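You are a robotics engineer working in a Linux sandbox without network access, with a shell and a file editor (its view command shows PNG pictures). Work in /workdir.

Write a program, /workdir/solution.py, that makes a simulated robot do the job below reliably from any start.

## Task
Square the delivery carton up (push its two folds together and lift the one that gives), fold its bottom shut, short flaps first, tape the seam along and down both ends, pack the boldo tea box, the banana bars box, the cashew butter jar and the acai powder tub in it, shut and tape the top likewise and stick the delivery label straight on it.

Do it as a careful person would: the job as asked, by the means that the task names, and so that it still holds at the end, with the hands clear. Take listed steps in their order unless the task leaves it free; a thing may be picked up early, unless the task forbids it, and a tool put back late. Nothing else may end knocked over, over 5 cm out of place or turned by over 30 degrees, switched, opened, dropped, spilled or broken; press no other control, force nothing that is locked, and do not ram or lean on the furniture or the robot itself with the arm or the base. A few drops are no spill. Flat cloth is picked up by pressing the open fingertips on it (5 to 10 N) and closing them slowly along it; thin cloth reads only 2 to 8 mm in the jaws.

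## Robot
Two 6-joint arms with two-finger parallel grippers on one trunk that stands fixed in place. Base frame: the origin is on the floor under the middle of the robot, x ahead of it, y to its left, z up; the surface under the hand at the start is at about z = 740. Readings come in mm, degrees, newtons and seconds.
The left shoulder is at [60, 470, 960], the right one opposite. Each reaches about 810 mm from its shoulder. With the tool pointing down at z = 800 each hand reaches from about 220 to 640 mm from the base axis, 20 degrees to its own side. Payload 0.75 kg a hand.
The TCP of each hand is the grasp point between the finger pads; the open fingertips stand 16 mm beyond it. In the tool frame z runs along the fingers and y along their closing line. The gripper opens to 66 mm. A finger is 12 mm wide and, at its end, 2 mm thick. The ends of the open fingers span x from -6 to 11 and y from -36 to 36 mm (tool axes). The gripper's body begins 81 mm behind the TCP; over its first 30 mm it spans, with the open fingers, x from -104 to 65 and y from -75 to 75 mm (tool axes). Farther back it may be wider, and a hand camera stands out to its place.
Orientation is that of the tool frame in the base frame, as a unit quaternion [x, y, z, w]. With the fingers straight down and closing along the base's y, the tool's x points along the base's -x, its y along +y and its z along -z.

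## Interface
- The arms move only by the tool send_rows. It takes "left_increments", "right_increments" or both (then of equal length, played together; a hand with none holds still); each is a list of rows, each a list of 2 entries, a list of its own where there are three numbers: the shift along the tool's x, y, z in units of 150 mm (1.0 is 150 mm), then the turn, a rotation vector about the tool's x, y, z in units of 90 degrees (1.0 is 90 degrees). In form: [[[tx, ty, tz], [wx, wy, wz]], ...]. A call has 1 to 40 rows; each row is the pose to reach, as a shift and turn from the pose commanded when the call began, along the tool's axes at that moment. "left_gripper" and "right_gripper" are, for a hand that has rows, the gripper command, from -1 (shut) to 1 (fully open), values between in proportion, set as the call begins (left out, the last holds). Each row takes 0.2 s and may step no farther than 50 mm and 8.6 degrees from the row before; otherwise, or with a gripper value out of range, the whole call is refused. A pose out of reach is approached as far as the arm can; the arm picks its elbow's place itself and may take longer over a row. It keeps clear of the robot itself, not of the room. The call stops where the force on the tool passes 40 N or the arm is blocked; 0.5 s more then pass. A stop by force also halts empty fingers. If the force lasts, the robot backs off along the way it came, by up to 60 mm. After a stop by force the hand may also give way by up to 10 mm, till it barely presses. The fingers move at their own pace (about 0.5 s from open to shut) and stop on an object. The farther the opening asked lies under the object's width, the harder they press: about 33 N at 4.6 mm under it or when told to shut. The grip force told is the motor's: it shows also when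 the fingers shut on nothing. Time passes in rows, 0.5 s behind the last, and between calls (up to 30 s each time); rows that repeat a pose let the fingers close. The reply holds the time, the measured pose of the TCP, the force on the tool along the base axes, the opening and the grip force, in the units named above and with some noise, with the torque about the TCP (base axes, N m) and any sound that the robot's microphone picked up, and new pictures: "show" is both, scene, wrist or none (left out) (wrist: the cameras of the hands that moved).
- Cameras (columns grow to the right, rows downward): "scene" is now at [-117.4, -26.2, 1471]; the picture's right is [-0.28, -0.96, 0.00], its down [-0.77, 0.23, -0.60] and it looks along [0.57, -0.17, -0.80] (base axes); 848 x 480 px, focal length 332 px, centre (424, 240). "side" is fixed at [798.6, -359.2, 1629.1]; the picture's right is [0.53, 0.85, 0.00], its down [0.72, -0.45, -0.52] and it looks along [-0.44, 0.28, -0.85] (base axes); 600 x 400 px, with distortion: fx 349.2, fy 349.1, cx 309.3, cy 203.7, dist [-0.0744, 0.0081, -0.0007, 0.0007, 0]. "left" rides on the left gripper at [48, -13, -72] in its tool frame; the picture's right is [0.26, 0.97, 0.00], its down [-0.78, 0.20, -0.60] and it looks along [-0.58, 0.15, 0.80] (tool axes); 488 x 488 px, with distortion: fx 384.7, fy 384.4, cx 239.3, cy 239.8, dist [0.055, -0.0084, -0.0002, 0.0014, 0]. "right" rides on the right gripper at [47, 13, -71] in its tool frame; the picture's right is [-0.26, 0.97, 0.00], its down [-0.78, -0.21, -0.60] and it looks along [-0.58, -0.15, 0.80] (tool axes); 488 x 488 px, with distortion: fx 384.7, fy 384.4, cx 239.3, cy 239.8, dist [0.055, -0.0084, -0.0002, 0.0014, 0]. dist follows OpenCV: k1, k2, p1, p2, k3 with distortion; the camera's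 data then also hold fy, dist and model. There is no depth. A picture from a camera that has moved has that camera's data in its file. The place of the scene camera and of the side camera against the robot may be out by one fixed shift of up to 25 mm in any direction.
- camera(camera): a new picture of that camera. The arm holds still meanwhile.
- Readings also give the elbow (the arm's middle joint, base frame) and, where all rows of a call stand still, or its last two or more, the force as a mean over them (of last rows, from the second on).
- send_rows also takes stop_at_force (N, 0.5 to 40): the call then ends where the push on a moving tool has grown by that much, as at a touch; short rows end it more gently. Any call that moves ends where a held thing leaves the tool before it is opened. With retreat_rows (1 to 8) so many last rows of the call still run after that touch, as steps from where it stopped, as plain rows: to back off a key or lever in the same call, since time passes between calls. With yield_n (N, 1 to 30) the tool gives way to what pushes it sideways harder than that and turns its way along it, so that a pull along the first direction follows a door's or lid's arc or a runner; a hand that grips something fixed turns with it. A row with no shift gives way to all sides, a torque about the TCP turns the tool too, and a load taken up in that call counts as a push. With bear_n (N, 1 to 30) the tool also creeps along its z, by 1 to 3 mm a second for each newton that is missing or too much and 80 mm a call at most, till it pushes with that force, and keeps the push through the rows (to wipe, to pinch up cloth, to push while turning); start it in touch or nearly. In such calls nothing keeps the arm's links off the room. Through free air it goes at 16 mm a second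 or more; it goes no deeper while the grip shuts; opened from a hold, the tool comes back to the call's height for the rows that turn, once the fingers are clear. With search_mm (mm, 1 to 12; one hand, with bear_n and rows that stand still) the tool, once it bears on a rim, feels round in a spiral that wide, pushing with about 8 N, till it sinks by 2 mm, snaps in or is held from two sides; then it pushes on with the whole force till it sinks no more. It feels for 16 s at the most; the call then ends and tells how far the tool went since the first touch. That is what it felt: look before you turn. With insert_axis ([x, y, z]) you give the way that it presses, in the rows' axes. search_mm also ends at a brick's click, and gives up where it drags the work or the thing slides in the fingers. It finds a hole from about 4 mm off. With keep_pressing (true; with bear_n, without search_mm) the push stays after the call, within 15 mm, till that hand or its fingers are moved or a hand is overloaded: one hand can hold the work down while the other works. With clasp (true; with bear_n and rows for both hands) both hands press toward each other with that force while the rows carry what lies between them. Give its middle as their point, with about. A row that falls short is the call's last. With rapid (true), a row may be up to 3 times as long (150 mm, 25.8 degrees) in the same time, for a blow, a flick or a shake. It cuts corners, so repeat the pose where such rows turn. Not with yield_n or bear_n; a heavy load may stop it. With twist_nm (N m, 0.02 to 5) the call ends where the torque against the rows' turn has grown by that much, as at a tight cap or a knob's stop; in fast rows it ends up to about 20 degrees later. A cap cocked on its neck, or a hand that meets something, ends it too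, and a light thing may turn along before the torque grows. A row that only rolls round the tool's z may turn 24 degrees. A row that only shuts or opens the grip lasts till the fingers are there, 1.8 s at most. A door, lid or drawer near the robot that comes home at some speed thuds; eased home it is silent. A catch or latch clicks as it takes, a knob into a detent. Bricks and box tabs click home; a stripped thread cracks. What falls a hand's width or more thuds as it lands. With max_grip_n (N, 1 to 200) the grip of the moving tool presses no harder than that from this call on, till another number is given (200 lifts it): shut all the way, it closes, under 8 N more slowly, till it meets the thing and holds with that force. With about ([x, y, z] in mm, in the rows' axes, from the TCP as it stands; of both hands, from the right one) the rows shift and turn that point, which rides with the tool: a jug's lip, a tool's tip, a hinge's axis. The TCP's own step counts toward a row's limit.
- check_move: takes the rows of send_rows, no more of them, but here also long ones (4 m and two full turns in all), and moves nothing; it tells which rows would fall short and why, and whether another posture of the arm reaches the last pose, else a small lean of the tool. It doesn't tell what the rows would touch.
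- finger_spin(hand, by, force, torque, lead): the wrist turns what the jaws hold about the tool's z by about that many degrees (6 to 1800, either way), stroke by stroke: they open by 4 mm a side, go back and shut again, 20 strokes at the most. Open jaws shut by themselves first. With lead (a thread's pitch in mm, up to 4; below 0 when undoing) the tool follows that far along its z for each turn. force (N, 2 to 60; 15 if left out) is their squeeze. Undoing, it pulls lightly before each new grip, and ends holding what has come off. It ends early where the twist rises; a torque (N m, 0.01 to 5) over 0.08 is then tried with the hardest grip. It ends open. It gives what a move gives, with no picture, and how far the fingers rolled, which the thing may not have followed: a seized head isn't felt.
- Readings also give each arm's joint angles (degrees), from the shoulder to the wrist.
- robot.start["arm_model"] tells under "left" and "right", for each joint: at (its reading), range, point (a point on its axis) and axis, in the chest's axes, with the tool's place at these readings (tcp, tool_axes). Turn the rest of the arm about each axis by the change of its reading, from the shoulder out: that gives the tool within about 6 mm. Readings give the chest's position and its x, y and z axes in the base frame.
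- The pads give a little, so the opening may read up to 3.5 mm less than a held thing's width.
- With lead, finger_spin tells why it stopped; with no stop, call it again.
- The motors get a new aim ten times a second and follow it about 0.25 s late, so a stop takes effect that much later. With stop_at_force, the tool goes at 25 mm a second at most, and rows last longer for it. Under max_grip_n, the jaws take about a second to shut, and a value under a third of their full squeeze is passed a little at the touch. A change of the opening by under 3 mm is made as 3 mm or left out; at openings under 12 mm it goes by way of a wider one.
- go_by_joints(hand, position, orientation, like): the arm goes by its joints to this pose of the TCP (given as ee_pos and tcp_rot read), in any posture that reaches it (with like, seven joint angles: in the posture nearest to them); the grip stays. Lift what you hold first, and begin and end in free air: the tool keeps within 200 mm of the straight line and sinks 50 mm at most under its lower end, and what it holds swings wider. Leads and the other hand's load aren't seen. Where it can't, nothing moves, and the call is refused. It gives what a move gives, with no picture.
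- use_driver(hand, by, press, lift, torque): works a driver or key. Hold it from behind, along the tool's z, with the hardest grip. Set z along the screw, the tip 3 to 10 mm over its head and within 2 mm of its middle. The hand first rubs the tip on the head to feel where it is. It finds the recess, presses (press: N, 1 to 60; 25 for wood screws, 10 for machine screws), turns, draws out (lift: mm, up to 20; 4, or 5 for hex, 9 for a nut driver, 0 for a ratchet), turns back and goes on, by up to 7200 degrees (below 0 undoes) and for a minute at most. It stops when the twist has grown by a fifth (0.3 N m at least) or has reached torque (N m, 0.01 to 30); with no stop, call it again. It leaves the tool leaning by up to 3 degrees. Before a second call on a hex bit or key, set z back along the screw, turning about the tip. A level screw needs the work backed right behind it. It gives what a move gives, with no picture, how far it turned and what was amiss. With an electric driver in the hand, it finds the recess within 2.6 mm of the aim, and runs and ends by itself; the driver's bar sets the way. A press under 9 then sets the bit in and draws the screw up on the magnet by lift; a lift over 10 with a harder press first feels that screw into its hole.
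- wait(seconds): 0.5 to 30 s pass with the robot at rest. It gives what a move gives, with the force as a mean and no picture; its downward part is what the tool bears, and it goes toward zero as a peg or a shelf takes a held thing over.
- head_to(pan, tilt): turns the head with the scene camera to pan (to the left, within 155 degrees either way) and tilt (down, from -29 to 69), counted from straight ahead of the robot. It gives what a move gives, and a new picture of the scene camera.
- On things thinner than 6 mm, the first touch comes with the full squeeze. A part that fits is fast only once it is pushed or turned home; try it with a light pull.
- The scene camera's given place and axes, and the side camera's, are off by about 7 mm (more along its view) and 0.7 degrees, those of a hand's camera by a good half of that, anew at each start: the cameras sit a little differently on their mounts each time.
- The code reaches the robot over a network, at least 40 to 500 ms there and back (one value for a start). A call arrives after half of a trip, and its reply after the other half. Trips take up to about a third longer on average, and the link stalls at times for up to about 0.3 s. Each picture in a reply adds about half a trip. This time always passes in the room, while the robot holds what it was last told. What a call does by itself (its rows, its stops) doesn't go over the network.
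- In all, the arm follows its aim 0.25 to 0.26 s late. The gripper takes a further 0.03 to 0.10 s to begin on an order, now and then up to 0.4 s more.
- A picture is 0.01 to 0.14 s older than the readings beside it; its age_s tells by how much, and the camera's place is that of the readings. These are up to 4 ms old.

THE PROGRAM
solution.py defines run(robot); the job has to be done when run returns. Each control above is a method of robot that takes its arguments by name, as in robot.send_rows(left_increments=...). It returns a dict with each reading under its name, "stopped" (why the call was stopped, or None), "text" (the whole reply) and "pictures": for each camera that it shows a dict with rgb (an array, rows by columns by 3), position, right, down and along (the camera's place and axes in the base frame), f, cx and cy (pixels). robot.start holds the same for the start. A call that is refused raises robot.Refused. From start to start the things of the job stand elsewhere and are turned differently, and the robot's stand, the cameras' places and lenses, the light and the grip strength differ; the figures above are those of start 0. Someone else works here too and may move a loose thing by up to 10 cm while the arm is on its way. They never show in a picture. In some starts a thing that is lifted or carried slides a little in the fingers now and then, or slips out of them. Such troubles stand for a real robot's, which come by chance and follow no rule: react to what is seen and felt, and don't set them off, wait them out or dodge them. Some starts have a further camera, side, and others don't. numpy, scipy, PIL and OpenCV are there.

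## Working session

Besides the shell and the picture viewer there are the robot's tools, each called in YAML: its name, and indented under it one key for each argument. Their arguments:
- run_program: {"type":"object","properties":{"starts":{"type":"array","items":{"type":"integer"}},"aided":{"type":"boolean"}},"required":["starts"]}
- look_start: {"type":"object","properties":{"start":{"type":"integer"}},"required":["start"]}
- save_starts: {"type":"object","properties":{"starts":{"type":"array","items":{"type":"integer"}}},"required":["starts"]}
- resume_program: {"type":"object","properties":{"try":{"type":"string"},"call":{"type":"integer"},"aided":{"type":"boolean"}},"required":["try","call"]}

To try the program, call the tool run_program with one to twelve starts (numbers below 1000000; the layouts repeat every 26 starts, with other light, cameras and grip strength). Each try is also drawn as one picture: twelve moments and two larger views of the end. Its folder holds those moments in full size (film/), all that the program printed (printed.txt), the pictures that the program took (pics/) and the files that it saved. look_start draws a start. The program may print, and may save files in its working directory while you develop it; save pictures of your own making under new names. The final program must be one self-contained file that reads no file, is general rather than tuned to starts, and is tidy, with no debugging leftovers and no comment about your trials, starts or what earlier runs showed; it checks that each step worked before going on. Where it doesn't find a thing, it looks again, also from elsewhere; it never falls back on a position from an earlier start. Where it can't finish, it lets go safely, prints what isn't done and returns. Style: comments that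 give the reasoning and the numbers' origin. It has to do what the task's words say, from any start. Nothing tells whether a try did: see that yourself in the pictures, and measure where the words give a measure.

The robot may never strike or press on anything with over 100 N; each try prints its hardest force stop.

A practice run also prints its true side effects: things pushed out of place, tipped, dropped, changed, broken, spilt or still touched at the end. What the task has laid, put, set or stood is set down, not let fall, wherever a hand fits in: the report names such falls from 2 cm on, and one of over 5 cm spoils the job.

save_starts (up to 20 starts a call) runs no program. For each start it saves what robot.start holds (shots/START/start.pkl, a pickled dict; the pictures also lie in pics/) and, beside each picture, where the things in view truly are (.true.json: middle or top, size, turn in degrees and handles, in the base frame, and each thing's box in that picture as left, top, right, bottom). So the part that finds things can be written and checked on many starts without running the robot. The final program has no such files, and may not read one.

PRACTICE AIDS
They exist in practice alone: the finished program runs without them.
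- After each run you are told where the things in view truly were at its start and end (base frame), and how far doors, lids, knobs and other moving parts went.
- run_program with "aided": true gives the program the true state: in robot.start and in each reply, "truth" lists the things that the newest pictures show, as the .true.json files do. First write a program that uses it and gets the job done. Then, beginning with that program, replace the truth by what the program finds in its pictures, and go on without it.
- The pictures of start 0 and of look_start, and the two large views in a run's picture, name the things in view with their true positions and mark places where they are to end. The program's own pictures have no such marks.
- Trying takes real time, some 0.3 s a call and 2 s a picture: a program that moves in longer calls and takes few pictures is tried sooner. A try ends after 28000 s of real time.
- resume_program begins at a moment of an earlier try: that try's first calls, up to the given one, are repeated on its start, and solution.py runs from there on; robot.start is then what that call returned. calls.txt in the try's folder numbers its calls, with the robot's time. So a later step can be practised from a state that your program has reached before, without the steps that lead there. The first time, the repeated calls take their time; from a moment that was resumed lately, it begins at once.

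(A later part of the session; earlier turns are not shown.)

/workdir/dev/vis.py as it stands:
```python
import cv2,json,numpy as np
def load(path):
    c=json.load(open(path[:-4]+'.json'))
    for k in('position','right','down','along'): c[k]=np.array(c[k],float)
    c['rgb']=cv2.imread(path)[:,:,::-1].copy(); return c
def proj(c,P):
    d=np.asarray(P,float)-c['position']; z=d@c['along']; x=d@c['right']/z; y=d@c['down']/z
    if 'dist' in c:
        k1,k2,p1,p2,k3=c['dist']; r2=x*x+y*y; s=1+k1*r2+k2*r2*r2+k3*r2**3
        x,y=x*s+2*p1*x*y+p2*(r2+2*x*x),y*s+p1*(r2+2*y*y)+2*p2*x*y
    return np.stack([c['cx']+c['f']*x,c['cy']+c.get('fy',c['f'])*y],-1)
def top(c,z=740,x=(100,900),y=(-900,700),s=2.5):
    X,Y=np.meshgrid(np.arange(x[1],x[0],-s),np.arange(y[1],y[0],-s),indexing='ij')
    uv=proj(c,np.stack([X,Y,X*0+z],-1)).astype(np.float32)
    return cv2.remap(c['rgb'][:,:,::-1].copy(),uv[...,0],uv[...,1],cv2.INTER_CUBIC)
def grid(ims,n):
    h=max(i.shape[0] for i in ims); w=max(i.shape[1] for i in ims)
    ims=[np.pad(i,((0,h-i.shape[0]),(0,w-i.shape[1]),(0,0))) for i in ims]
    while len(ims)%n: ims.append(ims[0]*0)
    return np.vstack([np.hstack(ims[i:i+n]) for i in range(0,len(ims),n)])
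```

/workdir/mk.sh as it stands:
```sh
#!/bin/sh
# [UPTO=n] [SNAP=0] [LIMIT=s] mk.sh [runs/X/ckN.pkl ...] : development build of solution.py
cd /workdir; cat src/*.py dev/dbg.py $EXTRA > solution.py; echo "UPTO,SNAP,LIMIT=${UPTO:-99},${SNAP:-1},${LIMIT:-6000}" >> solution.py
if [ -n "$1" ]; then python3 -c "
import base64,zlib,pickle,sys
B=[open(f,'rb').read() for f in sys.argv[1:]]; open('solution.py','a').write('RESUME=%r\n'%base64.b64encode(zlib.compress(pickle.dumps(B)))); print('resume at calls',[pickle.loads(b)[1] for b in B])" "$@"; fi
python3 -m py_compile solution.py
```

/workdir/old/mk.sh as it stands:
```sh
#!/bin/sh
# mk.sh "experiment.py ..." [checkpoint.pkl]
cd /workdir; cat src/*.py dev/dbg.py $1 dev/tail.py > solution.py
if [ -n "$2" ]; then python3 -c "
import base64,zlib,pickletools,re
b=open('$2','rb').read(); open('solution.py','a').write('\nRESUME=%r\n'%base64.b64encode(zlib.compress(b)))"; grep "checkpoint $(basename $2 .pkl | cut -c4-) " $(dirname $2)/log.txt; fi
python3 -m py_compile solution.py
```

```bash
cd /workdir && sed -n 260,700p src/60_job.py
```

```text
            raise Trouble("the carton does not stay square")

    def tip_up_way(self, state, least=0):
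        goal = self.station(*FOLDING, self.top + FLAP + HIGH)
        path = tip_up_path(state, goal)
        way = self.plan("right", tip_up_ways(path, state[4]), None, 40, (self.carton, "left"), least=least)
        return goal, way, np.vstack([self.swept(way), *(filling(placed(carton_parts((0,) * 4, 0, 90), pose)) for pose in path)])

    def stand_up(self):
        """Stand the carton bottom up where it is to be folded."""
        carton = self.carton
        if carton.shape is lying_carton:
            goal, way, swept = self.tip_up_way(carton.state)
            self.make_room(swept)
            self.travel(way)
            self.confirm(carton)
            self.pinch(way)
            self.do("lift", way)
            self.check_pinch("right")
            carton.shape, carton.yaws, carton.loose, carton.guesses = standing_carton, (-100, 80), (5, 5, 5, 5, 0), ()
            carton.state, self.sprung = np.r_[goal, np.zeros(5)], (0,) * 4
            self.do("carry down", way)
            self.grip(right=40)
            self.do("away", way)
        self.follow(carton, 32)

    def check_pinch(self, hand):
        if not 1 < self.opening(hand) < 9:
            raise Trouble("the fingers do not hold the flap")

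    def pinch(self, way):
        self.do("pinch", way)
        self.grip(rows=4, **{way.hand: 0})
        self.check_pinch(way.hand)

    def clasp(self, ways, swept):
        """Take the carton between both hands along their ways, slowly at either end; 8 N hold it."""
        self.make_room(swept, *map(self.swept, ways))
        self.travel(*ways)
        self.confirm(self.carton)
        self.settle(*HANDS)
        self.do("meet", *ways)
        pairs = list(zip(*(way.poses("turn") for way in ways)))
        for k, (left, right) in enumerate(pairs):
            push = 14 * unit(right[0] - left[0])
            self.move(dict(left=[left], right=[right]), 25 if 1 < k < len(pairs) - 1 else 7, push=dict(left=push, right=-push))
        self.do("away", *ways)

    def steer(self, y, yaw, within=18):
        """Slide the standing carton to a station, unless it is within so many mm of it and a third as many degrees."""
        carton, cramped = self.carton, sum(isinstance(why, Cramped) for why in self.troubles)
        goal, within = self.station(y + ASIDE[cramped], yaw), 12 if cramped else within
        if gap_between(filling(carton.at(np.r_[goal, carton.state[4:]])), self.fixtures()) < 20:
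            goal = self.station(y, yaw)
        # The full carton would bend an upright flap that is held far from its crease; folded flaps leave room for less.
        side, depth, opening = (LEFT, 20, 20) if self.sprung[RIGHT] else (RIGHT, 40 if self.loose_goods else 64, 36)
        for _ in range(3):
            off = goal - carton.state[:4]
            if norm(off[:2]) < within and abs(off[3]) < within / 3:
                return
            states = np.linspace(carton.state, np.r_[goal, carton.state[4:]], 5)
            path = [(state[:3], rot_z(state[3])) for state in states]
            swept = np.vstack([filling(carton.at(state)) for state in states])
            pinches = steer_ways(path, side, carton.state[4 + LEFT] * (side == LEFT), depth)
            way = self.sprung[side] < 90 and possible(self.plan, "right", pinches, None, opening, (carton,))
            if way:
                self.make_room(swept, self.swept(way))
                self.travel(way)
                self.confirm(carton)
                self.pinch(way)
                self.do("slide", way)
                self.grip(right=opening)
                self.do("away", way)
            else:
                path = [(0, shifted(pose, -Z * HIGH / 2)) for pose in path]
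                self.clasp([self.plan(hand, clasp_ways(path, hand), None, WIDE, (carton, *HANDS)) for hand in HANDS], swept)
            carton.state = states[-1]
            self.park(*HANDS)
            self.follow(carton, 60)

    # -- shutting an end
    def see_flaps(self, *expected):
        self.carton.state[4:8] = expected
        self.follow(self.carton, 20)

    def fold_short_flaps(self):
        """Fold both short flaps, and the left long one far enough to keep them down; gives the right hand's way that holds them."""
        carton = self.carton
        near = self.plan("left", fold_near_ways(), carton, 36, (NEAR, "right"))
        far = self.plan("right", fold_far_ways(), carton, 44, (FAR, NEAR, "left"), least=-3)
        self.make_room(self.swept(near), self.swept(far))
        self.reach(near, far)
        self.do("near", near, far)
        self.settle(*HANDS)
        self.do("tip lean flat", near, far)
        self.sprung = 54, 0, 52, 0
        self.do("away", far)
        self.see_flaps(54, 0, 94, 0)
        hold = self.choose("right", hold_shorts_ways(), carton, WIDE, (FAR, NEAR), least=-3)
        self.move(dict(right=hold.poses("over")), 25, dict(right=WIDE))
        self.settle("right")
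        self.do("press hold", hold)
        self.do("away", near)
        self.see_flaps(90, 0, 90, 0)
        pinch = self.choose("left", break_left_ways(), carton, 30, (carton,), enough=5)
        self.travel(pinch)
        self.pinch(pinch)
        self.do("turn back", pinch)
        self.sprung = 85, 35, 85, 0
        self.grip(left=30)
        self.do("away", pinch)
        self.see_flaps(90, 35, 90, 0)
        return hold

    def shut(self):
        """Fold the upper end's flaps in, the short ones first. The long ones spring half open again, but keep those down."""
        carton = self.carton
        self.steer(*FOLDING, 30 if self.sprung[LEFT] else 18)
        hold = None if self.sprung[LEFT] else self.fold_short_flaps()
        if not self.sprung[RIGHT]:
            left = self.choose("left", fold_left_ways(), carton, WIDE, (carton,))
            self.travel(left)
            self.do("down near", left)
            self.sprung = 88, 52, 88, 0
            if hold:
                self.do("away", hold)
            self.see_flaps(90, 90, 90, 0)
            right = self.choose("right", fold_right_ways(), carton, 36, (carton,))
            self.travel(right)
            self.do("near", right)
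            self.settle("right")
            self.do("tip lean flat", left, right)
            self.sprung = 88, 52, 88, 52
            self.call("wait", seconds=4)
            self.do("away", left, right)
        self.park(*HANDS)
        self.see_flaps(*self.sprung)
        views = self.look("scene")
        for side in SIDES:
            self.scan(carton, views, 4 + side, (self.sprung[side], 0))
        if 0 in carton.state[4:8]:
            self.sprung = self.sprung[FAR], carton.state[4 + LEFT], self.sprung[NEAR], carton.state[4 + RIGHT]
            raise Trouble("a flap still stands up")

    # -- taping
    def gun_home(self):
        """The way toward the right shoulder, in the lying gun's axes."""
        return unit((SHOULDER["right"] - self.gun.state[:3]) * (1, 1, 0)) @ self.gun.pose[1]

    def gun_lifts(self):
        """The lifts that keep the gun clear of other things, and the elbow bent under its weight."""
        gun, others = self.gun, self.obstacles((self.gun, "table"))
        room = min(10, gap_between(filling(gun.parts), others) - 3)
        for lift in gun_lifts(self.gun_home()):
            poses = [compose(gun.pose, pose) for pose in lift[1:]]
            swept = np.vstack([filling(placed(gun_shape(), compose(pose, inverse(GUN_GRASP)))) for pose in poses])
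            if max(stretch("right", pose) for pose in poses) < 545 and gap_between(swept, others) > room:
                yield lift

    def gun_pick(self):
        ways = (dict(over=leg(shifted(lift[0], 75 * Z)), down=leg(lift[0], pace=20), up=leg(*lift[1:], pace=16))
                for lift in self.gun_lifts() if not self.gun.state[4])
        return self.choose("right", ways, self.gun, 45, (self.gun, "table"))

    def right_gun(self):
        """A gun that has fallen wrong side up or awry is hoisted by its tail and laid down in its place."""
        gun = self.gun
        self.take(self.choose("right", hoist_ways(gun.state[4], self.gun_home()), gun, 45, (gun,)), HANDLE, 200, GUN_KG)
        self.held["right"] = gun, GUN_HANGING
        self.put_gun_back()
        self.find(gun)

    def take_gun(self):
        if not possible(self.gun_pick):
            self.right_gun()
        self.take(self.gun_pick(), HANDLE, 200, GUN_KG)
        self.held["right"] = self.gun, inverse(GUN_GRASP)

    def check_gun(self):
        """Measure how the gun sits in the fingers; it slips mostly by turning about the line between the pads."""
        gun, grip = self.held["right"]
        pose, doubt = compose(self.pose("right"), grip), vec(3, 1, 3, 1, 4, 1)
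        seen = self.look("scene"), self.screens(gun), mark_step(gun)

        def shape(x):
            return placed(gun_shape(), compose(pose, (x[:3], turn(x[3:]))))

        def score(x):
            return match(seen[0], shape(x), *seen[1:])[0]
        guesses = (vec(slid, 0, 0, 0, swung, 0) for slid, swung in options((0, 12), (0, 4, 8, -4)))
        x = max((fit(shape, guess, doubt, *seen) for guess in guesses), key=lambda x: score(x) - abs(x[0]) / 400)
        if score(x) < SURE:
            raise Trouble("the tape gun has slipped in the fingers")
        self.held["right"] = gun, compose(grip, (x[:3], turn(x[3:])))

    def put_gun_back(self):
        if self.held["right"][1] is GUN_HANGING:
            return self.set_down(self.choose("right", lower_ways(self.gun_place), None, 45, ("table",), least=0))
        ways = (dict(over=leg(lift[-1]), down=leg(*lift[-2::-1], pace=14), up=leg(shifted(lift[0], 75 * Z), pace=25))
                for lift in self.gun_lifts())
        self.set_down(self.choose("right", ways, self.gun, 45, ("table",), least=0))

    def taping(self, firmer=0):
        pried = 3.3 * max(0, self.opening("right") - HANDLE)  # the jaws part by 0.3 mm a degree
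        return tape_legs(self.held["right"][1], self.carton.state[2], self.now["right_gripper_force"], firmer, pried)

    def roll(self, names, firmer=0):
        """Go along legs of the taping; tells whether tape came off the roll, which is heard about once a second."""
        before = len(self.heard)
        for name in names.split():
            self.do(name, Way("right", self.taping(firmer), self.carton))
        return "rip" in self.heard[before:]

    def gun_has_slid(self, by):
        self.held["right"] = self.gun, compose(self.held["right"][1], (by * X, np.eye(3)))

    def tape_far_end(self):
        """Start the strip on the far wall and bring it onto the seam; tells whether it took."""
        self.roll("behind")
        self.settle("right")
        firmer = next((firmer for firmer in FIRMER if self.roll("stick", firmer)), None)
        self.heard = []
        self.roll("climb ease", firmer or 0)
        for _ in range(3):
            self.roll("mount")
            if norm(self.miss("right")[:2]) < 6:
                break
            self.gun_has_slid(7)  # it has caught on the edge, so it hangs lower than was thought
        return self.roll("begin") and firmer is not None

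    def tape_seam(self):
        """Run on to the near edge. The height of the hand meanwhile shows whether the gun has slid in the jaws."""
        self.roll("run")
        p, R = compose(self.pose("right"), self.held["right"][1])
        high = (p + R @ ROLLER)[2] - (self.carton.state[2] + BOARD + ROLLER_R)
        self.gun_has_slid(high if abs(high) > 4 else 0)
        self.roll("edge dip")

    def tape_near_end(self):
        """Run the strip down the near wall and cut it; tells whether it came there unbroken."""
        self.roll("dismount touch")
        farther = self.miss("right") @ self.carton.pose[1][:, 0]
        self.gun_has_slid(-farther if farther > 3 else 0)
        firmer = next((firmer for firmer in FIRMER if self.roll("lean upper", firmer) or "snap" in self.heard), 0)
        unbroken, self.heard = "snap" not in self.heard, []
        self.roll("lower", firmer)
        for cut in range(5):
            if self.heard[-1:] != ["snap"]:
                self.roll(f"cut{cut}")
        self.roll("away")
        return unbroken

    def see_strip(self):
        """Correct the carton's place by the strip on its top, which shows better than its edges do between the hands."""
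        def strip(state):
            return placed([block(BOARD * Z, (2 * END, TAPE_WIDTH, 0.2))], (state[:3], rot_z(state[3])))
        carton = self.carton
        carton.state[:4] = fit(strip, carton.state[:4], vec(6, 6, 0, 3), self.look("scene"), self.screens(carton), 8, (12, 8, 4))

    def strip_shows(self):
        """Whether the seam, and the near wall for 42 mm, are redder than the card beside them, as tape makes them by 0.45 or more."""
        view, = self.look("scene")
        line = np.r_[np.linspace((100, 0, BOARD), (-100, 0, BOARD), 12), np.linspace((-END, 0, -12), (-END, 0, -39), 5)]
        p, R = self.carton.pose
        left, on, right = (look_up(view.tones, view.project(p + (line + across * Y) @ R.T))[:, 1] for across in (54, 0, -54))
        return (on - (left + right) / 2).min() > 0.25

    def tape(self):
        """Hold the long flaps down and run one strip from the far wall over the seam down the near wall."""
        carton = self.carton
        if not (self.unbroken and self.strip_shows()):
            self.unbroken = False
            self.steer(*FOLDING, 30)
            hold = self.plan("left", hold_shut_ways(), carton, WIDE, (carton, "right"))
            self.park("right")
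            self.reach(hold)
            self.do("near press", hold)
            if self.miss("left")[2] > 8:
                raise Trouble("the flaps do not shut")
            self.see_flaps(90, 90, 90, 90)
            self.find(self.gun)
            self.take_gun()
            self.travel(self.choose("right", [self.taping()], carton, None, (carton, "left", "stand"), least=-10))
            self.check_gun()
            far = self.tape_far_end()
            self.do("away", hold)  # from here on the roller keeps the flaps down
            self.park("left")
            self.tape_seam()
            self.sprung = (90,) * 4
            possible(self.follow, carton, 36)  # the gun may have nudged it, and so may the left hand
            down = self.choose("left", hold_down_ways(), carton, WIDE, (carton,))
            self.travel(down)
            self.do("press", down)
            self.see_strip()
            self.unbroken = self.tape_near_end() and far
            self.do("away", down)
            self.park("left")
            self.put_gun_back()
            self.follow(carton, 40)
        if not (self.unbroken and self.strip_shows()):
            raise Trouble("the tape did not take from end to end")
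        self.unbroken = False

    # -- packing
    def turn_over(self):
        """Clasp the carton between both hands and turn it onto its bottom."""
        carton = self.carton
        if carton.state[8]:
            return self.follow(carton, 40)
        self.steer(*FOLDING, 60)
        skip = (carton, *HANDS)
        for y, yaw, sense in options((0, -40, 40, -80, 80), (0, 15, -15, 30), (1, -1)):
            goal = self.station(TURNED[0] + y, TURNED[1] + yaw, self.top + BOARD + HIGH)
            path = turn_over_path(carton, goal, sense)
            swept = np.vstack([filling(placed(carton_parts((90,) * 4, 0, 90), pose)) for _, pose in path])
            try:
                if gap_between(swept, self.fixtures()) > 10:
                    ways = [self.plan(hand, clasp_ways(path, hand), None, WIDE, skip) for hand in HANDS]
                    break
            except Trouble:
                pass
        else:
            raise Cramped("the hands have no room to turn the carton over")
        self.clasp(ways, swept)
        carton.state, self.sprung = np.r_[goal, 0, 0, 0, 0, 90], (0,) * 4
        self.park(*HANDS)
        self.follow(carton, 40)

    def packing_pick(self, good, least=4):
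        berth = self.berths[good]
        return self.choose("right", pick_ways(good, "right", berth.lean, berth.depth, berth.ahead, (-90,)),
                           good, good.opening, (good, "left"), least=least)

    def pack(self, good):
        """The right hand lowers a good into the carton; the left one first brings it within its reach."""
        carton, berth = self.carton, self.berths[good]
        if good not in self.loose_goods:
            return
        self.steer(*PACKING)
        for _ in range(3):
            if not possible(self.packing_pick, good):
                self.park("right")
                if not self.bring(good, "left", "right", lambda: self.packing_pick(good, 10)):
                    way = self.plan("left", itertools.chain(*shift_picks(good, "left")), good, good.opening, (good,))
                    self.make_room(self.swept(way), but=good)
        self.take(self.packing_pick(good), good.size[1] - 2, good.squeeze, 0.1)
        way = self.choose("right", [berth_legs(good, berth)], carton, None, (carton,))
        self.reach(way)
        self.do("near", way)
        self.settle("right")
        self.do("down", way)
        if self.miss("right")[2] > 10 or abs(self.opening("right") - good.size[1]) > 9:
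            self.do("up away", way)
            raise Trouble(f"the {good.name} has not reached the carton's floor")
        self.let_go("right", good.size[1] + 10)
        self.things.remove(good)
        self.loose_goods.remove(good)
        self.do("up away", way)
        self.follow(carton)

    # -- the label
    def take_label(self):
        """Pinch the label's end and lift it off the feeder."""
        label, carton = self.label, self.carton
        self.park(*HANDS)
        self.follow(self.feeder, STRAY)
        self.steer(*FOLDING, 60)
        label.state = np.r_[compose(self.feeder.pose, (LABEL_AT, np.eye(3)))[0], self.feeder.state[3]]
        self.follow(label, 50)
        pick = self.choose("left", label_pick_ways(), label, 24, (self.feeder,))
        # It cannot be put back, so both hands must have room to stick it on.
        self.choose("left", label_lay_ways(pick.legs["down"].poses[0][1]), carton, 0, (carton,))
        self.choose("right", label_press_ways(), carton, 46, (carton, "left"))
        self.reach(pick)
        self.do("down", pick)
        self.grip(left=0)
        self.do("up", pick)
        self.held["left"] = self.hanging_label, inverse(pick.legs["down"].poses[0])

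    def stick_label(self):
        """The left hand lays the label on; the right one holds it while the left peels its fingers off, and presses it on."""
        carton, label, lay = self.carton, self.label, None
        if not self.labelled:
            if "left" not in self.held:
                self.take_label()
            lay = self.choose("left", label_lay_ways(self.held["left"][1][1].T), carton, None, (carton,))
            self.reach(lay)
            if paint(self.look("scene")[0], placed(self.load("left"), self.pose("left")))[0] < 0.25:
                del self.held["left"]
                raise Trouble("the label has not come along")
            self.do("lay", lay)
            del self.held["left"]
            self.labelled = True
        press = self.choose("right", label_press_ways(), carton, 46, (carton, "left"))
        self.travel(press)
        self.do("press", press)
        if lay:
            self.grip(left=14)
            self.do("peel away", lay)
            self.park("left")
        self.do(" ".join(list(press.legs)[2:]), press)
        self.park(*HANDS)
        self.follow(carton, 40)
        label.state = np.r_[compose(carton.pose, (LABEL_PLACE + BOARD * Z, np.eye(3)))[0], carton.state[3]]
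        self.follow(label, 30)
        if abs(label.state[3] - carton.state[3]) > 8:
            raise Trouble("the label is not straight")

    def recover(self):
        """Get the hands free and clear, and see afresh where everything is."""
        self.withdraw()
        for hand, (thing, _) in list(self.held.items()):
            if thing is self.gun:
                self.put_gun_back()
            elif thing in self.berths:
                self.put_back(hand, WIDE)
        self.carton.state[4:4 + len(self.sprung)] = self.sprung
        possible(self.find, *self.things)  # what is not found now fails the step that needs it

    def stages(self):
        packing = [(f"pack the {good.name}", lambda good=good: self.pack(good)) for good in self.berths]
        return [("find the things", self.survey), ("square the carton up", self.square), ("stand it bottom up", self.stand_up),
                ("shut the bottom", self.shut), ("tape the bottom", self.tape), ("turn the carton over", self.turn_over),
                *packing, ("shut the top", self.shut), ("tape the top", self.tape), ("stick the label on", self.stick_label)]


def run(robot):
    job = Job(robot)
    stages = job.stages()
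    while stages and len(job.troubles) < GOES:
        try:
            if job.troubles:
                job.recover()
            stages[0][1]()
            stages, job.troubles = stages[1:], []
        except (Trouble, ValueError) as why:  # the latter where a picture shows too little for a fit
            job.troubles.append(why)
    if stages:
        possible(job.recover)
        print(f"Gave up, as {job.troubles[-1]}. Not done: " + "; ".join(name for name, _ in stages) + ".")
```

```bash
cd /workdir && sed -n 318,422p src/45_ways.py; cat dev/drop.py; cat dev/tr.py; cat dev/dbg.py; ls runs | tail -30
```

```text
            line = rot_z(45 + first + (last - first) * t) @ X
            R = turn(line * (dip - 35 * t)) @ tool(np.cross(line, Z), line) @ rot_z(flip)
            notch = tip_at(vec(-END, SIDE, -12) + line * (1, -1, 0) * WIDE / 2 - off * R[:, 2], R)
            return compose((pose[0], pose[1] @ rot_z(0 if hand == "left" else 180)), notch)
        yield dict(over=leg(at(*path[0], 45)), meet=leg(at(*path[0])), turn=leg(*(at(*step) for step in path)),
                   away=leg(at(*path[-1]), at(*path[-1], 45)))


def bearing(hand, p):
    """The yaw of the way from a hand's shoulder to a place; leaning that way, the hand reaches farthest."""
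    return atan2(*(p[:2] - SHOULDER[hand][:2])[::-1])


def pick_ways(good, hand, lean, depth, ahead=0, rolls=(-90, 90), skews=(0,), cant=0):
    """The fingers close across a good's width, their tips so deep under its top.

    They close level and square to it, or so many degrees askew and canted toward the shoulder.
    """
    away = wrap(bearing(hand, good.state) - good.state[3])
    ends = (0, 180) if abs(away) < 90 else (180, 0)
    yaws = away + vec(0, 20, -20, 40, -40, 60, -60, 85, -85) if good.round else np.add.outer(skews, ends).ravel()
    for roll, yaw in itertools.product(rolls, yaws):
        toward = rot_z(yaw) @ X
        grasp = tip_at(toward * ahead + Z * (good.size[2] - depth),
                       turn(toward * cant * np.sign(sin(away - yaw))) @ leaning(toward, lean, roll))
        yield dict(over=leg(shifted(grasp, (depth + 35) * Z)), down=leg(grasp, pace=20),
                   up=leg(shifted(grasp, 45 * Z), pace=20))


def shift_picks(good, hand):
    """Sets of ways to pick a good up that is only to be moved.

    Askew or canted, a hand reaches a box that lies far out and crosswise; the box turns straight in the jaws.
    """
    for cant, skews, lean in itertools.product((0, 12, 20), ((0,), (10, -10), (20, -20)), (45, 30, 58, 15)):
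        if (cant, *skews) == (0, 0) or not good.round:
            yield pick_ways(good, hand, lean, good.depth, skews=skews, cant=cant)


def put_legs(pose, lift):
    return dict(over=leg(shifted(pose, 35 * Z)), down=leg(shifted(pose, 12 * Z), pose, pace=8),
                up=leg(shifted(pose, lift * Z), pace=25))


# How a good is gripped and where it goes, along and across the seam. The boxes
# stand across the two ends and the pots between them. The hand's rail is nearly
# as long as the carton, so it stays over the middle: a box goes in tilted, lands
# on its inner edge and rocks flat. Pitch and lean keep the camera off the long flaps.
Berth = namedtuple("Berth", "depth ahead lean pitch tilt along across")


def berth_pose(good, berth):
    """The good's pose in the carton's frame as it is let go, just on the short flaps that are its floor."""
    floor = vec(berth.along, berth.across, BOARD - HIGH)
    if good.round:
        return floor - 2 * Z, rot_z(90 * np.sign(berth.across))
    outward = np.sign(berth.along)
    tilted = rot_x(berth.pitch) @ rot_y(-berth.tilt * outward)
    corner = vec(outward * good.size[1], good.size[0], 0) / 2
    return floor - corner * Y + tilted @ corner, tilted @ rot_z(90)


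def berth_legs(good, berth):
    """A box comes down 14 mm short of its berth, so that the rail's end passes inside the short flap's edge."""
    end = compose(berth_pose(good, berth), tip_at(vec(berth.ahead, 0, good.size[2] - berth.depth), leaning(X, berth.lean, -90)))
    short = shifted(end, 0 if good.round else -14 * np.sign(berth.along) * X)
    return dict(over=leg(shifted(short, 198 * Z)), near=leg(shifted(short, 80 * Z), pace=25),
                down=leg(shifted(short, 5 * Z), shifted(end, 3 * Z), end, pace=10),
                up=leg(shifted(end, 50 * Z), pace=15), away=leg(shifted(short, 180 * Z), pace=35))


LABEL_PINCH = 14.0           # how far the fingers take the label's end
LABEL_PLACE = vec(0, 35, 0)  # as the leaflet has it: in the middle of one flap, its edge on the seam


def label_pick_ways():
    """Nearly level fingers take the end that overhangs the feeder, and lift the label off."""
    for dip, yaw, flip in options((18, 24), (0, -12, 12, -24, -36, -48, -58, -68), (0, 180)):
        pinch = tip_at(X * (LABEL_PINCH - LABEL[0] / 2), rot_y(dip) @ leaning(rot_z(yaw) @ X, 90, flip))
        yield dict(over=leg(shifted(pinch, -35 * X)), down=leg(pinch, pace=12), up=leg(shifted(pinch, 100 * Z)))


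def label_lay_ways(R):
    """The label hangs 50 mm; its far end touches first, and the fingers (axes R) come down on an arc about that."""
    free = LABEL[0] - LABEL_PINCH

    def at(z, steeper=0, back=0):
        x = LABEL[0] / 2 - np.sqrt(free ** 2 - min(z, 51) ** 2) - back
        return tip_at(LABEL_PLACE + vec(x, 0, BOARD + z), rot_y(steeper) @ R)
    yield dict(over=leg(at(75)), lay=leg(at(52), at(40), at(28, 2), at(15, 5), at(3, 8), pace=6),
               peel=leg(at(4, 8, 12), at(10, 8, 35), pace=4), away=leg(at(50, 8, 70), pace=25))


def label_press_ways():
    """Fingertips, open by 46, hold the label's far end down and then dab along it; rubbing would drag the carton."""
    for lean, roll in options((-25, -18, 0, 25), (90, -90)):
        def at(along, up=0):
            return tip_at(LABEL_PLACE + vec(along, 0, BOARD + 2 + up), leaning(X, lean, roll))
        dabs = np.linspace(48, -46, 6)
        legs = dict(over=leg(at(dabs[0], 35)), press=leg(at(dabs[0]), push=-20 * Z))
        for k, (last, along) in enumerate(zip(dabs, dabs[1:])):
            legs.update({f"hop{k}": leg(at(last, 12), at(along, 12)), f"dab{k}": leg(at(along), pace=6, push=-16 * Z)})
        yield dict(legs, away=leg(at(dabs[-1], 40), pace=20))


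# pictures of toppled goods: let each fall, tilted
class Dev3:
  @patch(Job)
  def stages(old,job):
    S=old(job); rng=np.random.default_rng(int(job.now['left_ee_pos'][0]*10))
    def drop(good):
        if job.troubles: return
        pick=job.choose('left',itertools.chain(*shift_picks(good,'left')),good,good.opening,(good,))
        job.take(pick,good.size[1],good.squeeze,.1); grip=job.held['left'][1]; gauge=job.gauge('left')
        for _ in range(4000):
            p=vec(rng.uniform(330,560),rng.uniform(-50,560),rng.uniform(800,870)); R=rot_z(rng.uniform(0,360))@(rot_y(rng.choice([-65,65])) if good.round else rot_x(rng.choice([-75,75])))
            q=posture('left',compose((p,R),inverse(grip)),job.arms['left'].q[4])
            if q is not None and job.inside_table(p)>110 and gaps_to(p[None]*(1,1,0)+750*Z,job.obstacles(('table',)))[0]>70 and gauge(q)>20: break
        else: raise Trouble('no place')
        job.travel(Stand('left',q)); job.let_go('left',66); job.withdraw(); job.park('left'); job.look('scene'); log('DROPPED',good.name,CALLS[0],I(p),I(TRUTH[good.name]['centre']),TRUTH[good.name]['tilt'])
        good.state[:2]=TRUTH[good.name]['centre'][:2]; c=good.state[:3]
        job.watch('left',[c+vec(-90,30,170),c+vec(-150,100,220)],c); job.park('left')
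    def safe(good):
        def g():
            try: drop(good)
            except Exception: trace_back()
        return 'x',g
    return S[:1]+[safe(g) for g in list(job.berths)[::-1]]
"""reading a try's trace"""
from pv import *
DRY=True; exec(open('/workdir/dev/dbg.py').read().split('def freeze')[1].split('def trace_back')[0].join(['import io\ndef freeze','']))
def I(v): return str(np.round(v).astype(int).tolist()).replace(' ','')
class Try:
    def __init__(s,name):
        if isinstance(name,int): name=sorted(glob.glob(f'/workdir/runs/*_start{name}'))[-1]
        s.d=d=name if '/' in name else '/workdir/runs/'+name; s.R=[]; f=open(d+'/trace.pkl','rb')
        while f.peek(1): s.R.append(pickle.load(f))
        s.cal=next((r[2:] for r in s.R if r[1]=='cal'),None)
    def of(s,kind): return [(r[0],)+r[2:] for r in s.R if r[1]==kind]
    def job(s,call=1e9):
        """the job as at the last refit/grip up to a call"""
        class F: start=None
        j=Job(F); thaw(j,[r for r in s.R if r[1] in('refit','grip') and r[0]<=call][-1][-1],True); return j
    def view(s,id,j=None):
        _,cam,q,o=[r for r in s.of('view') if r[0]==id][0]; ids=[r[0] for r in s.of('view') if r[1]==cam]; f=sorted(glob.glob(f'{s.d}/pics/*_{cam}.png'),key=lambda f:int(f.split('/')[-1].split('_')[0]))[ids.index(id)-len(ids)-(cam=='scene')][:-4]; c=json.load(open(f+'.json')); c['rgb']=cv2.imread(f+'.png')[:,:,::-1].copy()
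        v=View(cam,c,q,o); v.id=id; return (j or s.job()).develop(v)
    def truth(s,call=1e9):
        T={}
        for c,t in s.of('truth'):
            if c<=call: T.update(t)
        return T
    def read(s,call): return [r for r in s.of('read') if r[0]<=call][-1][2]
def show(ims,n=4):
    cv2.imwrite('/workdir/v/a.png',grid(ims,min(n,len(ims))))
if os.path.exists('/workdir/v/a.png'): os.remove('/workdir/v/a.png')


# ================= development only
import os,pickle,signal,sys,threading,time,base64,zlib,traceback,io
np.set_printoptions(precision=1, suppress=True, linewidth=170)
DRY=globals().get('DRY',False); T0=time.time(); CALLS=[0]; RIG=[]; TRUTH={}; FRESH={}
def watchdog(seconds):
    def bite():
        threading.Event().wait(seconds); log('WATCHDOG'); os._exit(3)
    threading.Thread(target=bite,daemon=True).start(); signal.alarm(int(seconds)+30)
def log(*a):
    with open('log.txt','a') as f: _print(*a,file=f)
_print=print
def print(*a): log('PRINT',*a)
def dump(*a):
    if not DRY:
        with open('trace.pkl','ab') as f: pickle.dump((CALLS[0],)+a,f)
def I(v): return str(np.round(v).astype(int).tolist()).replace(' ','')
def tsum():
    T={n.replace('delivery carton','C').strip():t for n,t in FRESH.items()}; s=''
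    if 'C' in T: s+='C%s y%d t%d '%(I(T['C']['centre']),T['C']['yaw'],T['C']['tilt'])
    for w in('left','right'):
        if 'C %s wall'%w in T: s+='W%d '%(T['C %s wall'%w]['now']); break
    for e in('bottom','top'):
        a=[(str(int(T['C %s %s flap'%(w,e)]['now'])) if 'C %s %s flap'%(w,e) in T else '?') for w in('left','right','front','back')]
        if set(a)-{'?','0'}: s+=e[0].upper()+':'+','.join(a)+' '
    return s
def patch(cls):
    def deco(f):
        old=getattr(cls,f.__name__); setattr(cls,f.__name__,lambda self,*a,**k:f(old,self,*a,**k))
    return deco
class Dev:
  @patch(Rig)
  def call(old,self,name,**a):
    try: r=old(self,name,**a)
    except self.robot.Refused as e: log('  ! refused',name,str(e)[:300]); raise
    CALLS[0]+=1
    odd=[l for l in r['text'].split('\n') if l and not l.startswith(('left_','right_','time_s','chest','head pan','taken','left joints allow','right joints allow'))]
    if odd or r['stopped']: log('  !',CALLS[0],name,odd,r['stopped'])
    if r.get('truth'):
        FRESH.clear(); FRESH.update({t['name']:t for t in r['truth']}); TRUTH.update(FRESH); dump('truth',dict(FRESH))
    if 'time_s' in r: dump('read',r['time_s'],{h:dict(q=self.arms[h].q,pose=self.pose(h),F=r[h+'_ft_force'],M=r[h+'_moment'],o=self.opening(h)) for h in HANDS})
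    return r
  @patch(Bench)
  def shoot(old,self,camera):
    v=old(self,camera); v.id=CALLS[0]; dump('view',camera,v.joints,v.openings); return v
  @patch(Bench)
  def calibrate(old,self):
    r=old(self); dump('cal',self.errors,self.whites); log('  zeros',[a.zero for a in self.arms.values()]); return r
  @patch(Bench)
  def refit(old,self,thing,views,*a,**k):
    dump('refit',thing.name,[v.id for v in views],freeze(self)); s=thing.state.copy(); ok=old(self,thing,views,*a,**k)
    dump('fitted',thing.name,thing.state.copy(),ok)
    if not DRY: log('    see',thing.name,[v.id for v in views][:3],'%.2f'%match(views,thing.parts,self.screens(thing),mark_step(thing))[0],I(thing.state),'d'+I(thing.state-s) if ok else 'NO')
    return ok
  @patch(Job)
  def check_gun(old,self,hand='right'):
    g=self.held[hand][1]; dump('grip',hand,freeze(self)); r=old(self); d=compose(inverse(g),self.held[hand][1]); log('    grip',d[0],turn_of(d[1])); return r
  @patch(Room)
  def do(old,self,names,*ways):
    for n in names.split():
        old(self,n,*ways); FRESH.clear()
        if SNAP and not DRY and n not in('over','near'): self.shoot('scene')
        if not DRY: log('  #%d t%.0f %s'%(CALLS[0],self.now['time_s'],n),*['%s m%s F%s o%.0f'%(w.hand[0].upper(),I(w.frame[1].T@self.miss(w.hand)),I(w.frame[1].T@self.now[w.hand+'_ft_force']),self.opening(w.hand)) for w in ways],tsum())
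  @patch(Room)
  def route(old,self,hand,goal,opening,slack=0):
    if slack: log('    SLACK',hand,slack)
    return old(self,hand,goal,opening,slack)
  @patch(Room)
  def choose(old,self,hand,ways,thing=None,opening=None,skip=(),**k):
    seen=[]; t=time.time()
    def spy():
        for w in ways: seen.append(w); yield w
    try: w=old(self,hand,spy(),thing,opening,skip,**k)
    except Trouble:
        LAST[:]=self,hand,seen,thing,thing and thing.state.copy(),opening,skip; raise
    log('    chose',hand[0].upper(),list(w.legs)[1:3],[i for i,v in enumerate(seen) if v is w.legs],'gap %.0f'%self.judge(w,self.gauge(hand,opening,skip))[0],I(w.start)); return w
LAST=[]
def why():
    self,hand,ways,thing,state,opening,skip=LAST; g=self.gauge(hand,opening,skip)
    if thing: thing.state=state
    W=[w for legs in ways for b in(1,-1) for w in [Way(hand,legs,thing,opening,b)] if all(posture(hand,p,b) is not None for p in w.poses())]
    J=[self.judge(w,g)[0] for w in W]; log('  WHY',hand,ways and list(ways[0]),len(W),'reachable of',len(ways),np.round(sorted(J)[-6:]))
    if J and max(J)>-1e9:
        w=W[int(np.argmax(J))]; S=self.swept(w); log('    [',*[n+I([g(posture(hand,p,w.bend)) for p in w.poses(n)]) for n in w.legs])
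        log('   ',{n:round(v) for n,v in [(t.name,gap_between(S,t.parts)) for t in self.things if t not in skip]+[('table',gap_between(S,self.obstacles()[:1])),('stand',gap_between(S,STAND))]+[(h,gap_of_spheres(S,self.body(h)(self.arms[h].q))) for h in HANDS if h!=hand] if v<12})
    elif ways:
        w=Way(hand,ways[0],thing)
        for b in(1,-1): log('   ',[(n,round(norm(p[0]-p[1][:,2]*HAND-SHOULDER[hand]))) if posture(hand,p,b) is None else I(posture(hand,p,b)[3:]) for n in w.legs for p in w.poses(n)])
def freeze(job):
    things={t.name:t for t in [job.table,job.carton,job.gun,job.feeder,job.leaflet,job.label,job.hanging_label,*job.berths]}
    class P(pickle.Pickler):
        def persistent_id(s,o):
            if isinstance(o,Thing): return 'T'+o.name
            if callable(o) and globals().get(getattr(o,'__name__',None)) is o and getattr(o,'__module__',None)==__name__: return 'G'+o.__name__
    f=io.BytesIO()
    P(f).dump(({k:v for k,v in vars(job).items() if k not in('robot','now','berths','dice')},{n:{k:v for k,v in vars(t).items() if getattr(v,'__name__','')!='<lambda>'} for n,t in things.items()},{k:v for k,v in job.now.items() if k.startswith(HANDS)}))
    return f.getvalue()
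def thaw(job,b,now=False):
    things={t.name:t for t in [job.table,job.carton,job.gun,job.feeder,job.leaflet,job.label,job.hanging_label,*job.berths]}
    class U(pickle.Unpickler):
        def persistent_load(s,i): return things.get(i[1:],job.table) if i[0]=='T' else globals()[i[1:]]
    a,b,c=U(io.BytesIO(b)).load(); vars(job).update(a)
    for n,d in b.items(): vars(things[n]).update(d)
    if now: job.now=c
def trace_back():
    L=traceback.format_exc(chain=False).splitlines(); log('  EXC',L[-1][:300],'<',' < '.join(l.split(', in ')[-1]+':'+l.split('line ')[1].split(',')[0] for l in L[::-1] if l.startswith('  File') and 'lambda' not in l))
    if 'no room or reach' in L[-1] and LAST: why()
class Done(BaseException): pass
class Dev2:
  @patch(Job)
  def recover(old,job):
    if DRY and not os.environ.get('REC') or globals().get('ONCE'): raise Done
    log('  RECOVER')
    try: old(job)
    except Exception: trace_back(); raise
  @patch(Job)
  def stages(old,job):
    RIG[:]=[job]; first=0
    if 'RESUME' in globals():
        first,CALLS[0],b=min(map(pickle.loads,pickle.loads(zlib.decompress(base64.b64decode(RESUME)))),key=lambda c:thaw(job,c[2],True) or sum(norm(vec(*job.now[h+'_joint angles'])-job.robot.start[h+'_joint angles']) for h in HANDS))
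        thaw(job,b); job.now=job.robot.start
    def wrapped(k,name,stage):
        def go():
            if k>=UPTO: raise Done
            log('== %d %s #%d t%.0f real %.0f'%(k,name,CALLS[0],job.now['time_s'],time.time()-T0))
            if not os.path.exists('ck%d.pkl'%k): pickle.dump((k,CALLS[0],freeze(job)),open('ck%d.pkl'%k,'wb'))
            try: stage()
            except Exception: trace_back(); raise
        return name,go
    return [wrapped(k,*s) for k,s in enumerate(old(job))][first:]
_run=run
def run(robot):
    watchdog(LIMIT)
    try: _run(robot)
    except Done: pass
    except Trouble: pass
    except Exception: trace_back()
    log('END #%d t%.0f real %.0f'%(CALLS[0],RIG[0].now['time_s'],time.time()-T0))
    open('end.pkl','wb').write(freeze(RIG[0]))
    if not DRY:
        for c in('scene','left','right'): RIG[0].shoot(c)
        robot.head_to(pan=150,tilt=0)
087_start29
087_start30
087_start32
087_start33
087_start34
087_start36
087_start38
087_start39
087_start45
087_start46
088_start52
088_start55
088_start56
088_start57
088_start59
088_start61
088_start62
088_start63
088_start66
088_start71
088_start72
088_start74
089_start11
089_start14
089_start19
089_start2
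089_start20
089_start24
089_start25
089_start8
```

```bash
cd /workdir && ./mk.sh && (timeout 570 ./dry.py $(seq 0 25) > /tmp/dryall.txt 2>&1; tail -30 /tmp/dryall.txt | cut -c1-200; grep -c SLACK /tmp/dry/*/log.txt | grep -v ":0")
```

```text
0: == 12 stick the label on #338 t803 real 31 shifts 5 exc 0 | END #367 t862 real 33
1: == 12 stick the label on #385 t885 real 33 shifts 8 exc 0 | END #414 t943 real 34
2: == 12 stick the label on #357 t845 real 32 shifts 6 exc 0 | END #386 t906 real 33
3: == 12 stick the label on #373 t866 real 32 shifts 8 exc 0 | END #402 t925 real 34
4: == 12 stick the label on #390 t893 real 36 shifts 8 exc 0 | END #419 t953 real 37
5: == 12 stick the label on #359 t835 real 30 shifts 6 exc 0 | END #388 t894 real 31
6: == 12 stick the label on #372 t875 real 36 shifts 7 exc 0 | END #401 t935 real 38
7: == 12 stick the label on #376 t871 real 31 shifts 7 exc 1 |   EXC sol.Cramped: the left hand has no room or reach for its next move < choose:639 < choose:2572 < take_label:2428 < stick_label:2443 <
  WHY left ['over', 'down', 'up'] 24 reachable of 32 [-12.  -7.  -7.  -6.  -4.  -4.]
    [ over[-4] down[-1] up[40]
    {'carton': -4}
END #377 t874 real 32
8: == 12 stick the label on #356 t825 real 39 shifts 6 exc 0 | END #385 t884 real 40
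9: == 12 stick the label on #361 t841 real 34 shifts 6 exc 0 | END #390 t900 real 35
10: == 12 stick the label on #348 t817 real 33 shifts 6 exc 0 | END #377 t876 real 34
11: == 12 stick the label on #356 t824 real 34 shifts 5 exc 0 | END #385 t885 real 35
12: == 12 stick the label on #356 t830 real 35 shifts 6 exc 0 | END #385 t890 real 36
13: == 12 stick the label on #380 t895 real 31 shifts 8 exc 0 | END #409 t954 real 32
14: == 12 stick the label on #355 t835 real 31 shifts 6 exc 0 | END #384 t895 real 32
15: == 12 stick the label on #364 t845 real 29 shifts 6 exc 0 | END #395 t915 real 30
16: == 12 stick the label on #343 t806 real 52 shifts 5 exc 0 | END #372 t865 real 54
17: == 12 stick the label on #365 t854 real 43 shifts 7 exc 0 | END #394 t914 real 44
18: == 12 stick the label on #352 t825 real 30 shifts 6 exc 0 | END #381 t885 real 31
19: == 12 stick the label on #333 t774 real 30 shifts 5 exc 0 | END #362 t834 real 31
20: == 12 stick the label on #345 t814 real 35 shifts 6 exc 0 | END #374 t873 real 36
21: == 12 stick the label on #366 t857 real 32 shifts 7 exc 0 | END #395 t916 real 33
22: == 12 stick the label on #370 t856 real 34 shifts 6 exc 0 | END #399 t914 real 35
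23: == 12 stick the label on #388 t878 real 35 shifts 8 exc 0 | END #417 t938 real 36
24: == 12 stick the label on #351 t827 real 33 shifts 6 exc 0 | END #380 t886 real 34
25: == 12 stick the label on #347 t809 real 30 shifts 6 exc 0 | END #376 t869 real 31
```

```bash
cd /workdir && grep -H DROPPED runs/089*/log.txt; cat dev/pv.py | head -60; sed -n 1,140p src/10_geom.py
```

```text
runs/089_start11/log.txt:DROPPED acai powder tub 67 [456,319,808] [528,384,777] 180
runs/089_start11/log.txt:DROPPED cashew butter jar 85 [475,301,813] [426,284,767] 90
runs/089_start11/log.txt:DROPPED banana bars box 105 [445,106,840] [449,98,761] 0
runs/089_start11/log.txt:DROPPED boldo tea box 124 [382,400,858] [401,353,765] 90
runs/089_start14/log.txt:DROPPED acai powder tub 67 [447,251,834] [506,333,777] 180
runs/089_start14/log.txt:DROPPED cashew butter jar 87 [444,227,855] [510,269,767] 90
runs/089_start14/log.txt:DROPPED banana bars box 108 [438,168,860] [442,149,761] 0
runs/089_start14/log.txt:DROPPED boldo tea box 127 [393,288,853] [407,307,770] 0
runs/089_start19/log.txt:DROPPED acai powder tub 67 [458,365,843] [607,186,26] 90
runs/089_start19/log.txt:DROPPED cashew butter jar 83 [417,375,819] [475,356,767] 90
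runs/089_start19/log.txt:DROPPED banana bars box 102 [497,243,844] [522,277,790] 90
runs/089_start19/log.txt:DROPPED boldo tea box 121 [403,227,849] [408,258,770] 0
runs/089_start2/log.txt:DROPPED acai powder tub 67 [454,325,846] [447,416,766] 90
runs/089_start2/log.txt:DROPPED cashew butter jar 85 [390,243,846] [425,206,767] 90
runs/089_start2/log.txt:DROPPED banana bars box 105 [470,316,833] [485,324,761] 0
runs/089_start2/log.txt:DROPPED boldo tea box 122 [357,313,864] [357,330,770] 0
runs/089_start20/log.txt:DROPPED acai powder tub 66 [531,424,805] [593,462,766] 90
runs/089_start20/log.txt:DROPPED cashew butter jar 83 [466,423,804] [432,468,767] 90
runs/089_start20/log.txt:DROPPED banana bars box 99 [467,342,865] [475,331,761] 0
runs/089_start24/log.txt:DROPPED acai powder tub 67 [503,284,835] [515,278,766] 90
runs/089_start24/log.txt:DROPPED cashew butter jar 89 [411,178,851] [352,198,767] 90
runs/089_start24/log.txt:DROPPED banana bars box 110 [408,287,814] [409,278,761] 0
runs/089_start24/log.txt:DROPPED boldo tea box 126 [458,39,868] [544,28,765] 90
runs/089_start25/log.txt:DROPPED acai powder tub 69 [457,349,828] [713,895,26] 90
runs/089_start25/log.txt:DROPPED cashew butter jar 80 [447,251,834] [402,169,767] 90
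runs/089_start25/log.txt:DROPPED banana bars box 100 [543,43,831] [538,4,765] 5
runs/089_start25/log.txt:DROPPED boldo tea box 118 [538,236,868] [592,272,765] 90
runs/089_start8/log.txt:DROPPED acai powder tub 68 [460,356,803] [547,326,766] 90
runs/089_start8/log.txt:DROPPED cashew butter jar 88 [354,329,818] [338,318,773] 0
runs/089_start8/log.txt:DROPPED banana bars box 108 [496,79,844] [508,1,767] 84
import glob,pickle,time,sys,json,os
for f in sorted(glob.glob('/workdir/src/*.py')): exec(compile(open(f).read(),f,'exec'))
np.set_printoptions(precision=1,suppress=True,linewidth=170)
from vis import grid
def tour(d):
    E=pickle.load(open(d+'/err.pkl','rb')); V=[]; T={}
    for n,c,q,t in pickle.load(open(d+'/tour.pkl','rb')):
        c['rgb']=cv2.imdecode(c['rgb'],1); V.append(View(n,c,q).correct(E)); T.update({k['name']:k for k in t})
    return V,T
def crop(v,P,size=300,marks=(),pad=12):
    uv=v.project(np.array(P)); c=(uv.min(0)+uv.max(0))/2; k=size/(np.ptp(uv,axis=0).max()+pad*2); M=np.array([[k,0,size/2-k*c[0]],[0,k,size/2-k*c[1]]])
    a=cv2.warpAffine(np.ascontiguousarray(v.rgb[:,:,::-1]),M,(size,size),flags=cv2.INTER_CUBIC)
    for p in uv: cv2.circle(a,tuple(np.int32((M@[*p,1])*16)),14,(255,0,255),-1,cv2.LINE_AA,4)
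    return a
def overlay(v,partsets,k=1,box=None,others=()):
    a=cv2.resize(np.ascontiguousarray(v.rgb[:,:,::-1]),None,fx=k,fy=k,interpolation=cv2.INTER_CUBIC); allp=[]
    for parts,c in zip(partsets,[(255,0,255),(0,200,0),(255,128,0),(0,0,255)]*9):
        P=seen_marks(v,parts,list(others),max(3,max(max(p.half) for p in parts)/25))[2]
        if len(P): allp.append(v.project(P))
        for p in v.project(P): cv2.circle(a,tuple(np.int32(((p+.5)*k-.5)*16)),10,c,-1,cv2.LINE_AA,4)
    if box:
        P=np.vstack(allp) if allp else np.array([[0,0],v.rgb.shape[1::-1]]); c=(P.min(0)+P.max(0))/2*k; s=box/(np.ptp(P,axis=0).max()*k*1.25+20)
        a=cv2.warpAffine(a,np.array([[s,0,box/2-s*c[0]],[0,s,box/2-s*c[1]]]),(box,box),flags=cv2.INTER_AREA)
    return a
import itertools
import re
from collections import namedtuple
from functools import cached_property

import cv2
import numpy as np
from scipy.optimize import least_squares
from scipy.sparse.csgraph import dijkstra
from scipy.spatial.distance import cdist
from scipy.spatial.transform import Rotation

# Millimetres and degrees throughout; a pose is (position, matrix of axes).
X, Y, Z = np.eye(3)
TABLE = 740.0  # about the height of its top, as given
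HANDS = ("left", "right")


class Trouble(Exception):
    """A step cannot be done, or its check shows that it did not work."""


class Cramped(Trouble):
    """An arm has no room or no reach for a step."""


def possible(action, *arguments, **more):
    """What an action gives; None if it cannot be done."""
    try:
        return action(*arguments, **more)
    except Trouble:
        return None


def vec(*v):
    return np.array(v, float)


def norm(v):
    return float(np.linalg.norm(v))


def unit(v):
    return np.asarray(v, float) / norm(v)


def sin(a):
    return np.sin(np.radians(a))


def cos(a):
    return np.cos(np.radians(a))


def atan2(y, x):
    return np.degrees(np.arctan2(y, x))


def acos(c):
    return np.degrees(np.arccos(np.clip(c, -1, 1)))


def wrap(a, period=360):
    return (a + period / 2) % period - period / 2


def rot_x(a):
    c, s = cos(a), sin(a)
    return np.array([[1, 0, 0], [0, c, -s], [0, s, c]])


def rot_y(a):
    c, s = cos(a), sin(a)
    return np.array([[c, 0, s], [0, 1, 0], [-s, 0, c]])


def rot_z(a):
    c, s = cos(a), sin(a)
    return np.array([[c, -s, 0], [s, c, 0], [0, 0, 1]])


def turn(v):
    """The matrix of a rotation vector."""
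    return cv2.Rodrigues(np.radians(np.asarray(v, float)))[0]


def turn_of(R):
    """The rotation vector of a matrix."""
    return Rotation.from_matrix(R).as_rotvec(degrees=True)


def tool(z, y):
    """Tool axes with the fingers along z, closing as nearly along y as may be."""
    z = unit(z)
    y = unit(y - z * np.dot(y, z))
    return np.column_stack([np.cross(y, z), y, z])


def leaning(toward, lean, roll=0):
    """Tool axes with the fingers leant from straight down toward a level direction.

    Without roll they close in the plane of the lean.
    """
    return tool(toward * sin(lean) - Z * cos(lean), toward * cos(lean) + Z * sin(lean)) @ rot_z(roll)


def tip_at(p, R):
    """The pose that has the middle between the fingertips at p."""
    return p - R[:, 2] * TIP, R


def shifted(pose, by):
    return pose[0] + by, pose[1]


def compose(a, b):
    """Pose b, given in frame a, in the frame that a is given in."""
    return a[0] + a[1] @ b[0], a[1] @ b[1]


def inverse(pose):
    return -pose[1].T @ pose[0], pose[1].T


def between(a, b, t):
    return a[0] + (b[0] - a[0]) * t, a[1] @ turn(turn_of(a[1].T @ b[1]) * t)


# A thing's shape is a list of parts: boxes, or cylinders round their z. The colour is that of the +z face.
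Part = namedtuple("Part", "middle axes half colour round tag", defaults=(None, False, None))


def block(middle, size, colour=None, axes=np.eye(3), tag=None):
    return Part(vec(*middle), axes, vec(*size) / 2, colour, False, tag)


def drum(middle, radius, height, colour=None):
    return Part(vec(*middle), np.eye(3), vec(radius, radius, height / 2), colour, True)
```

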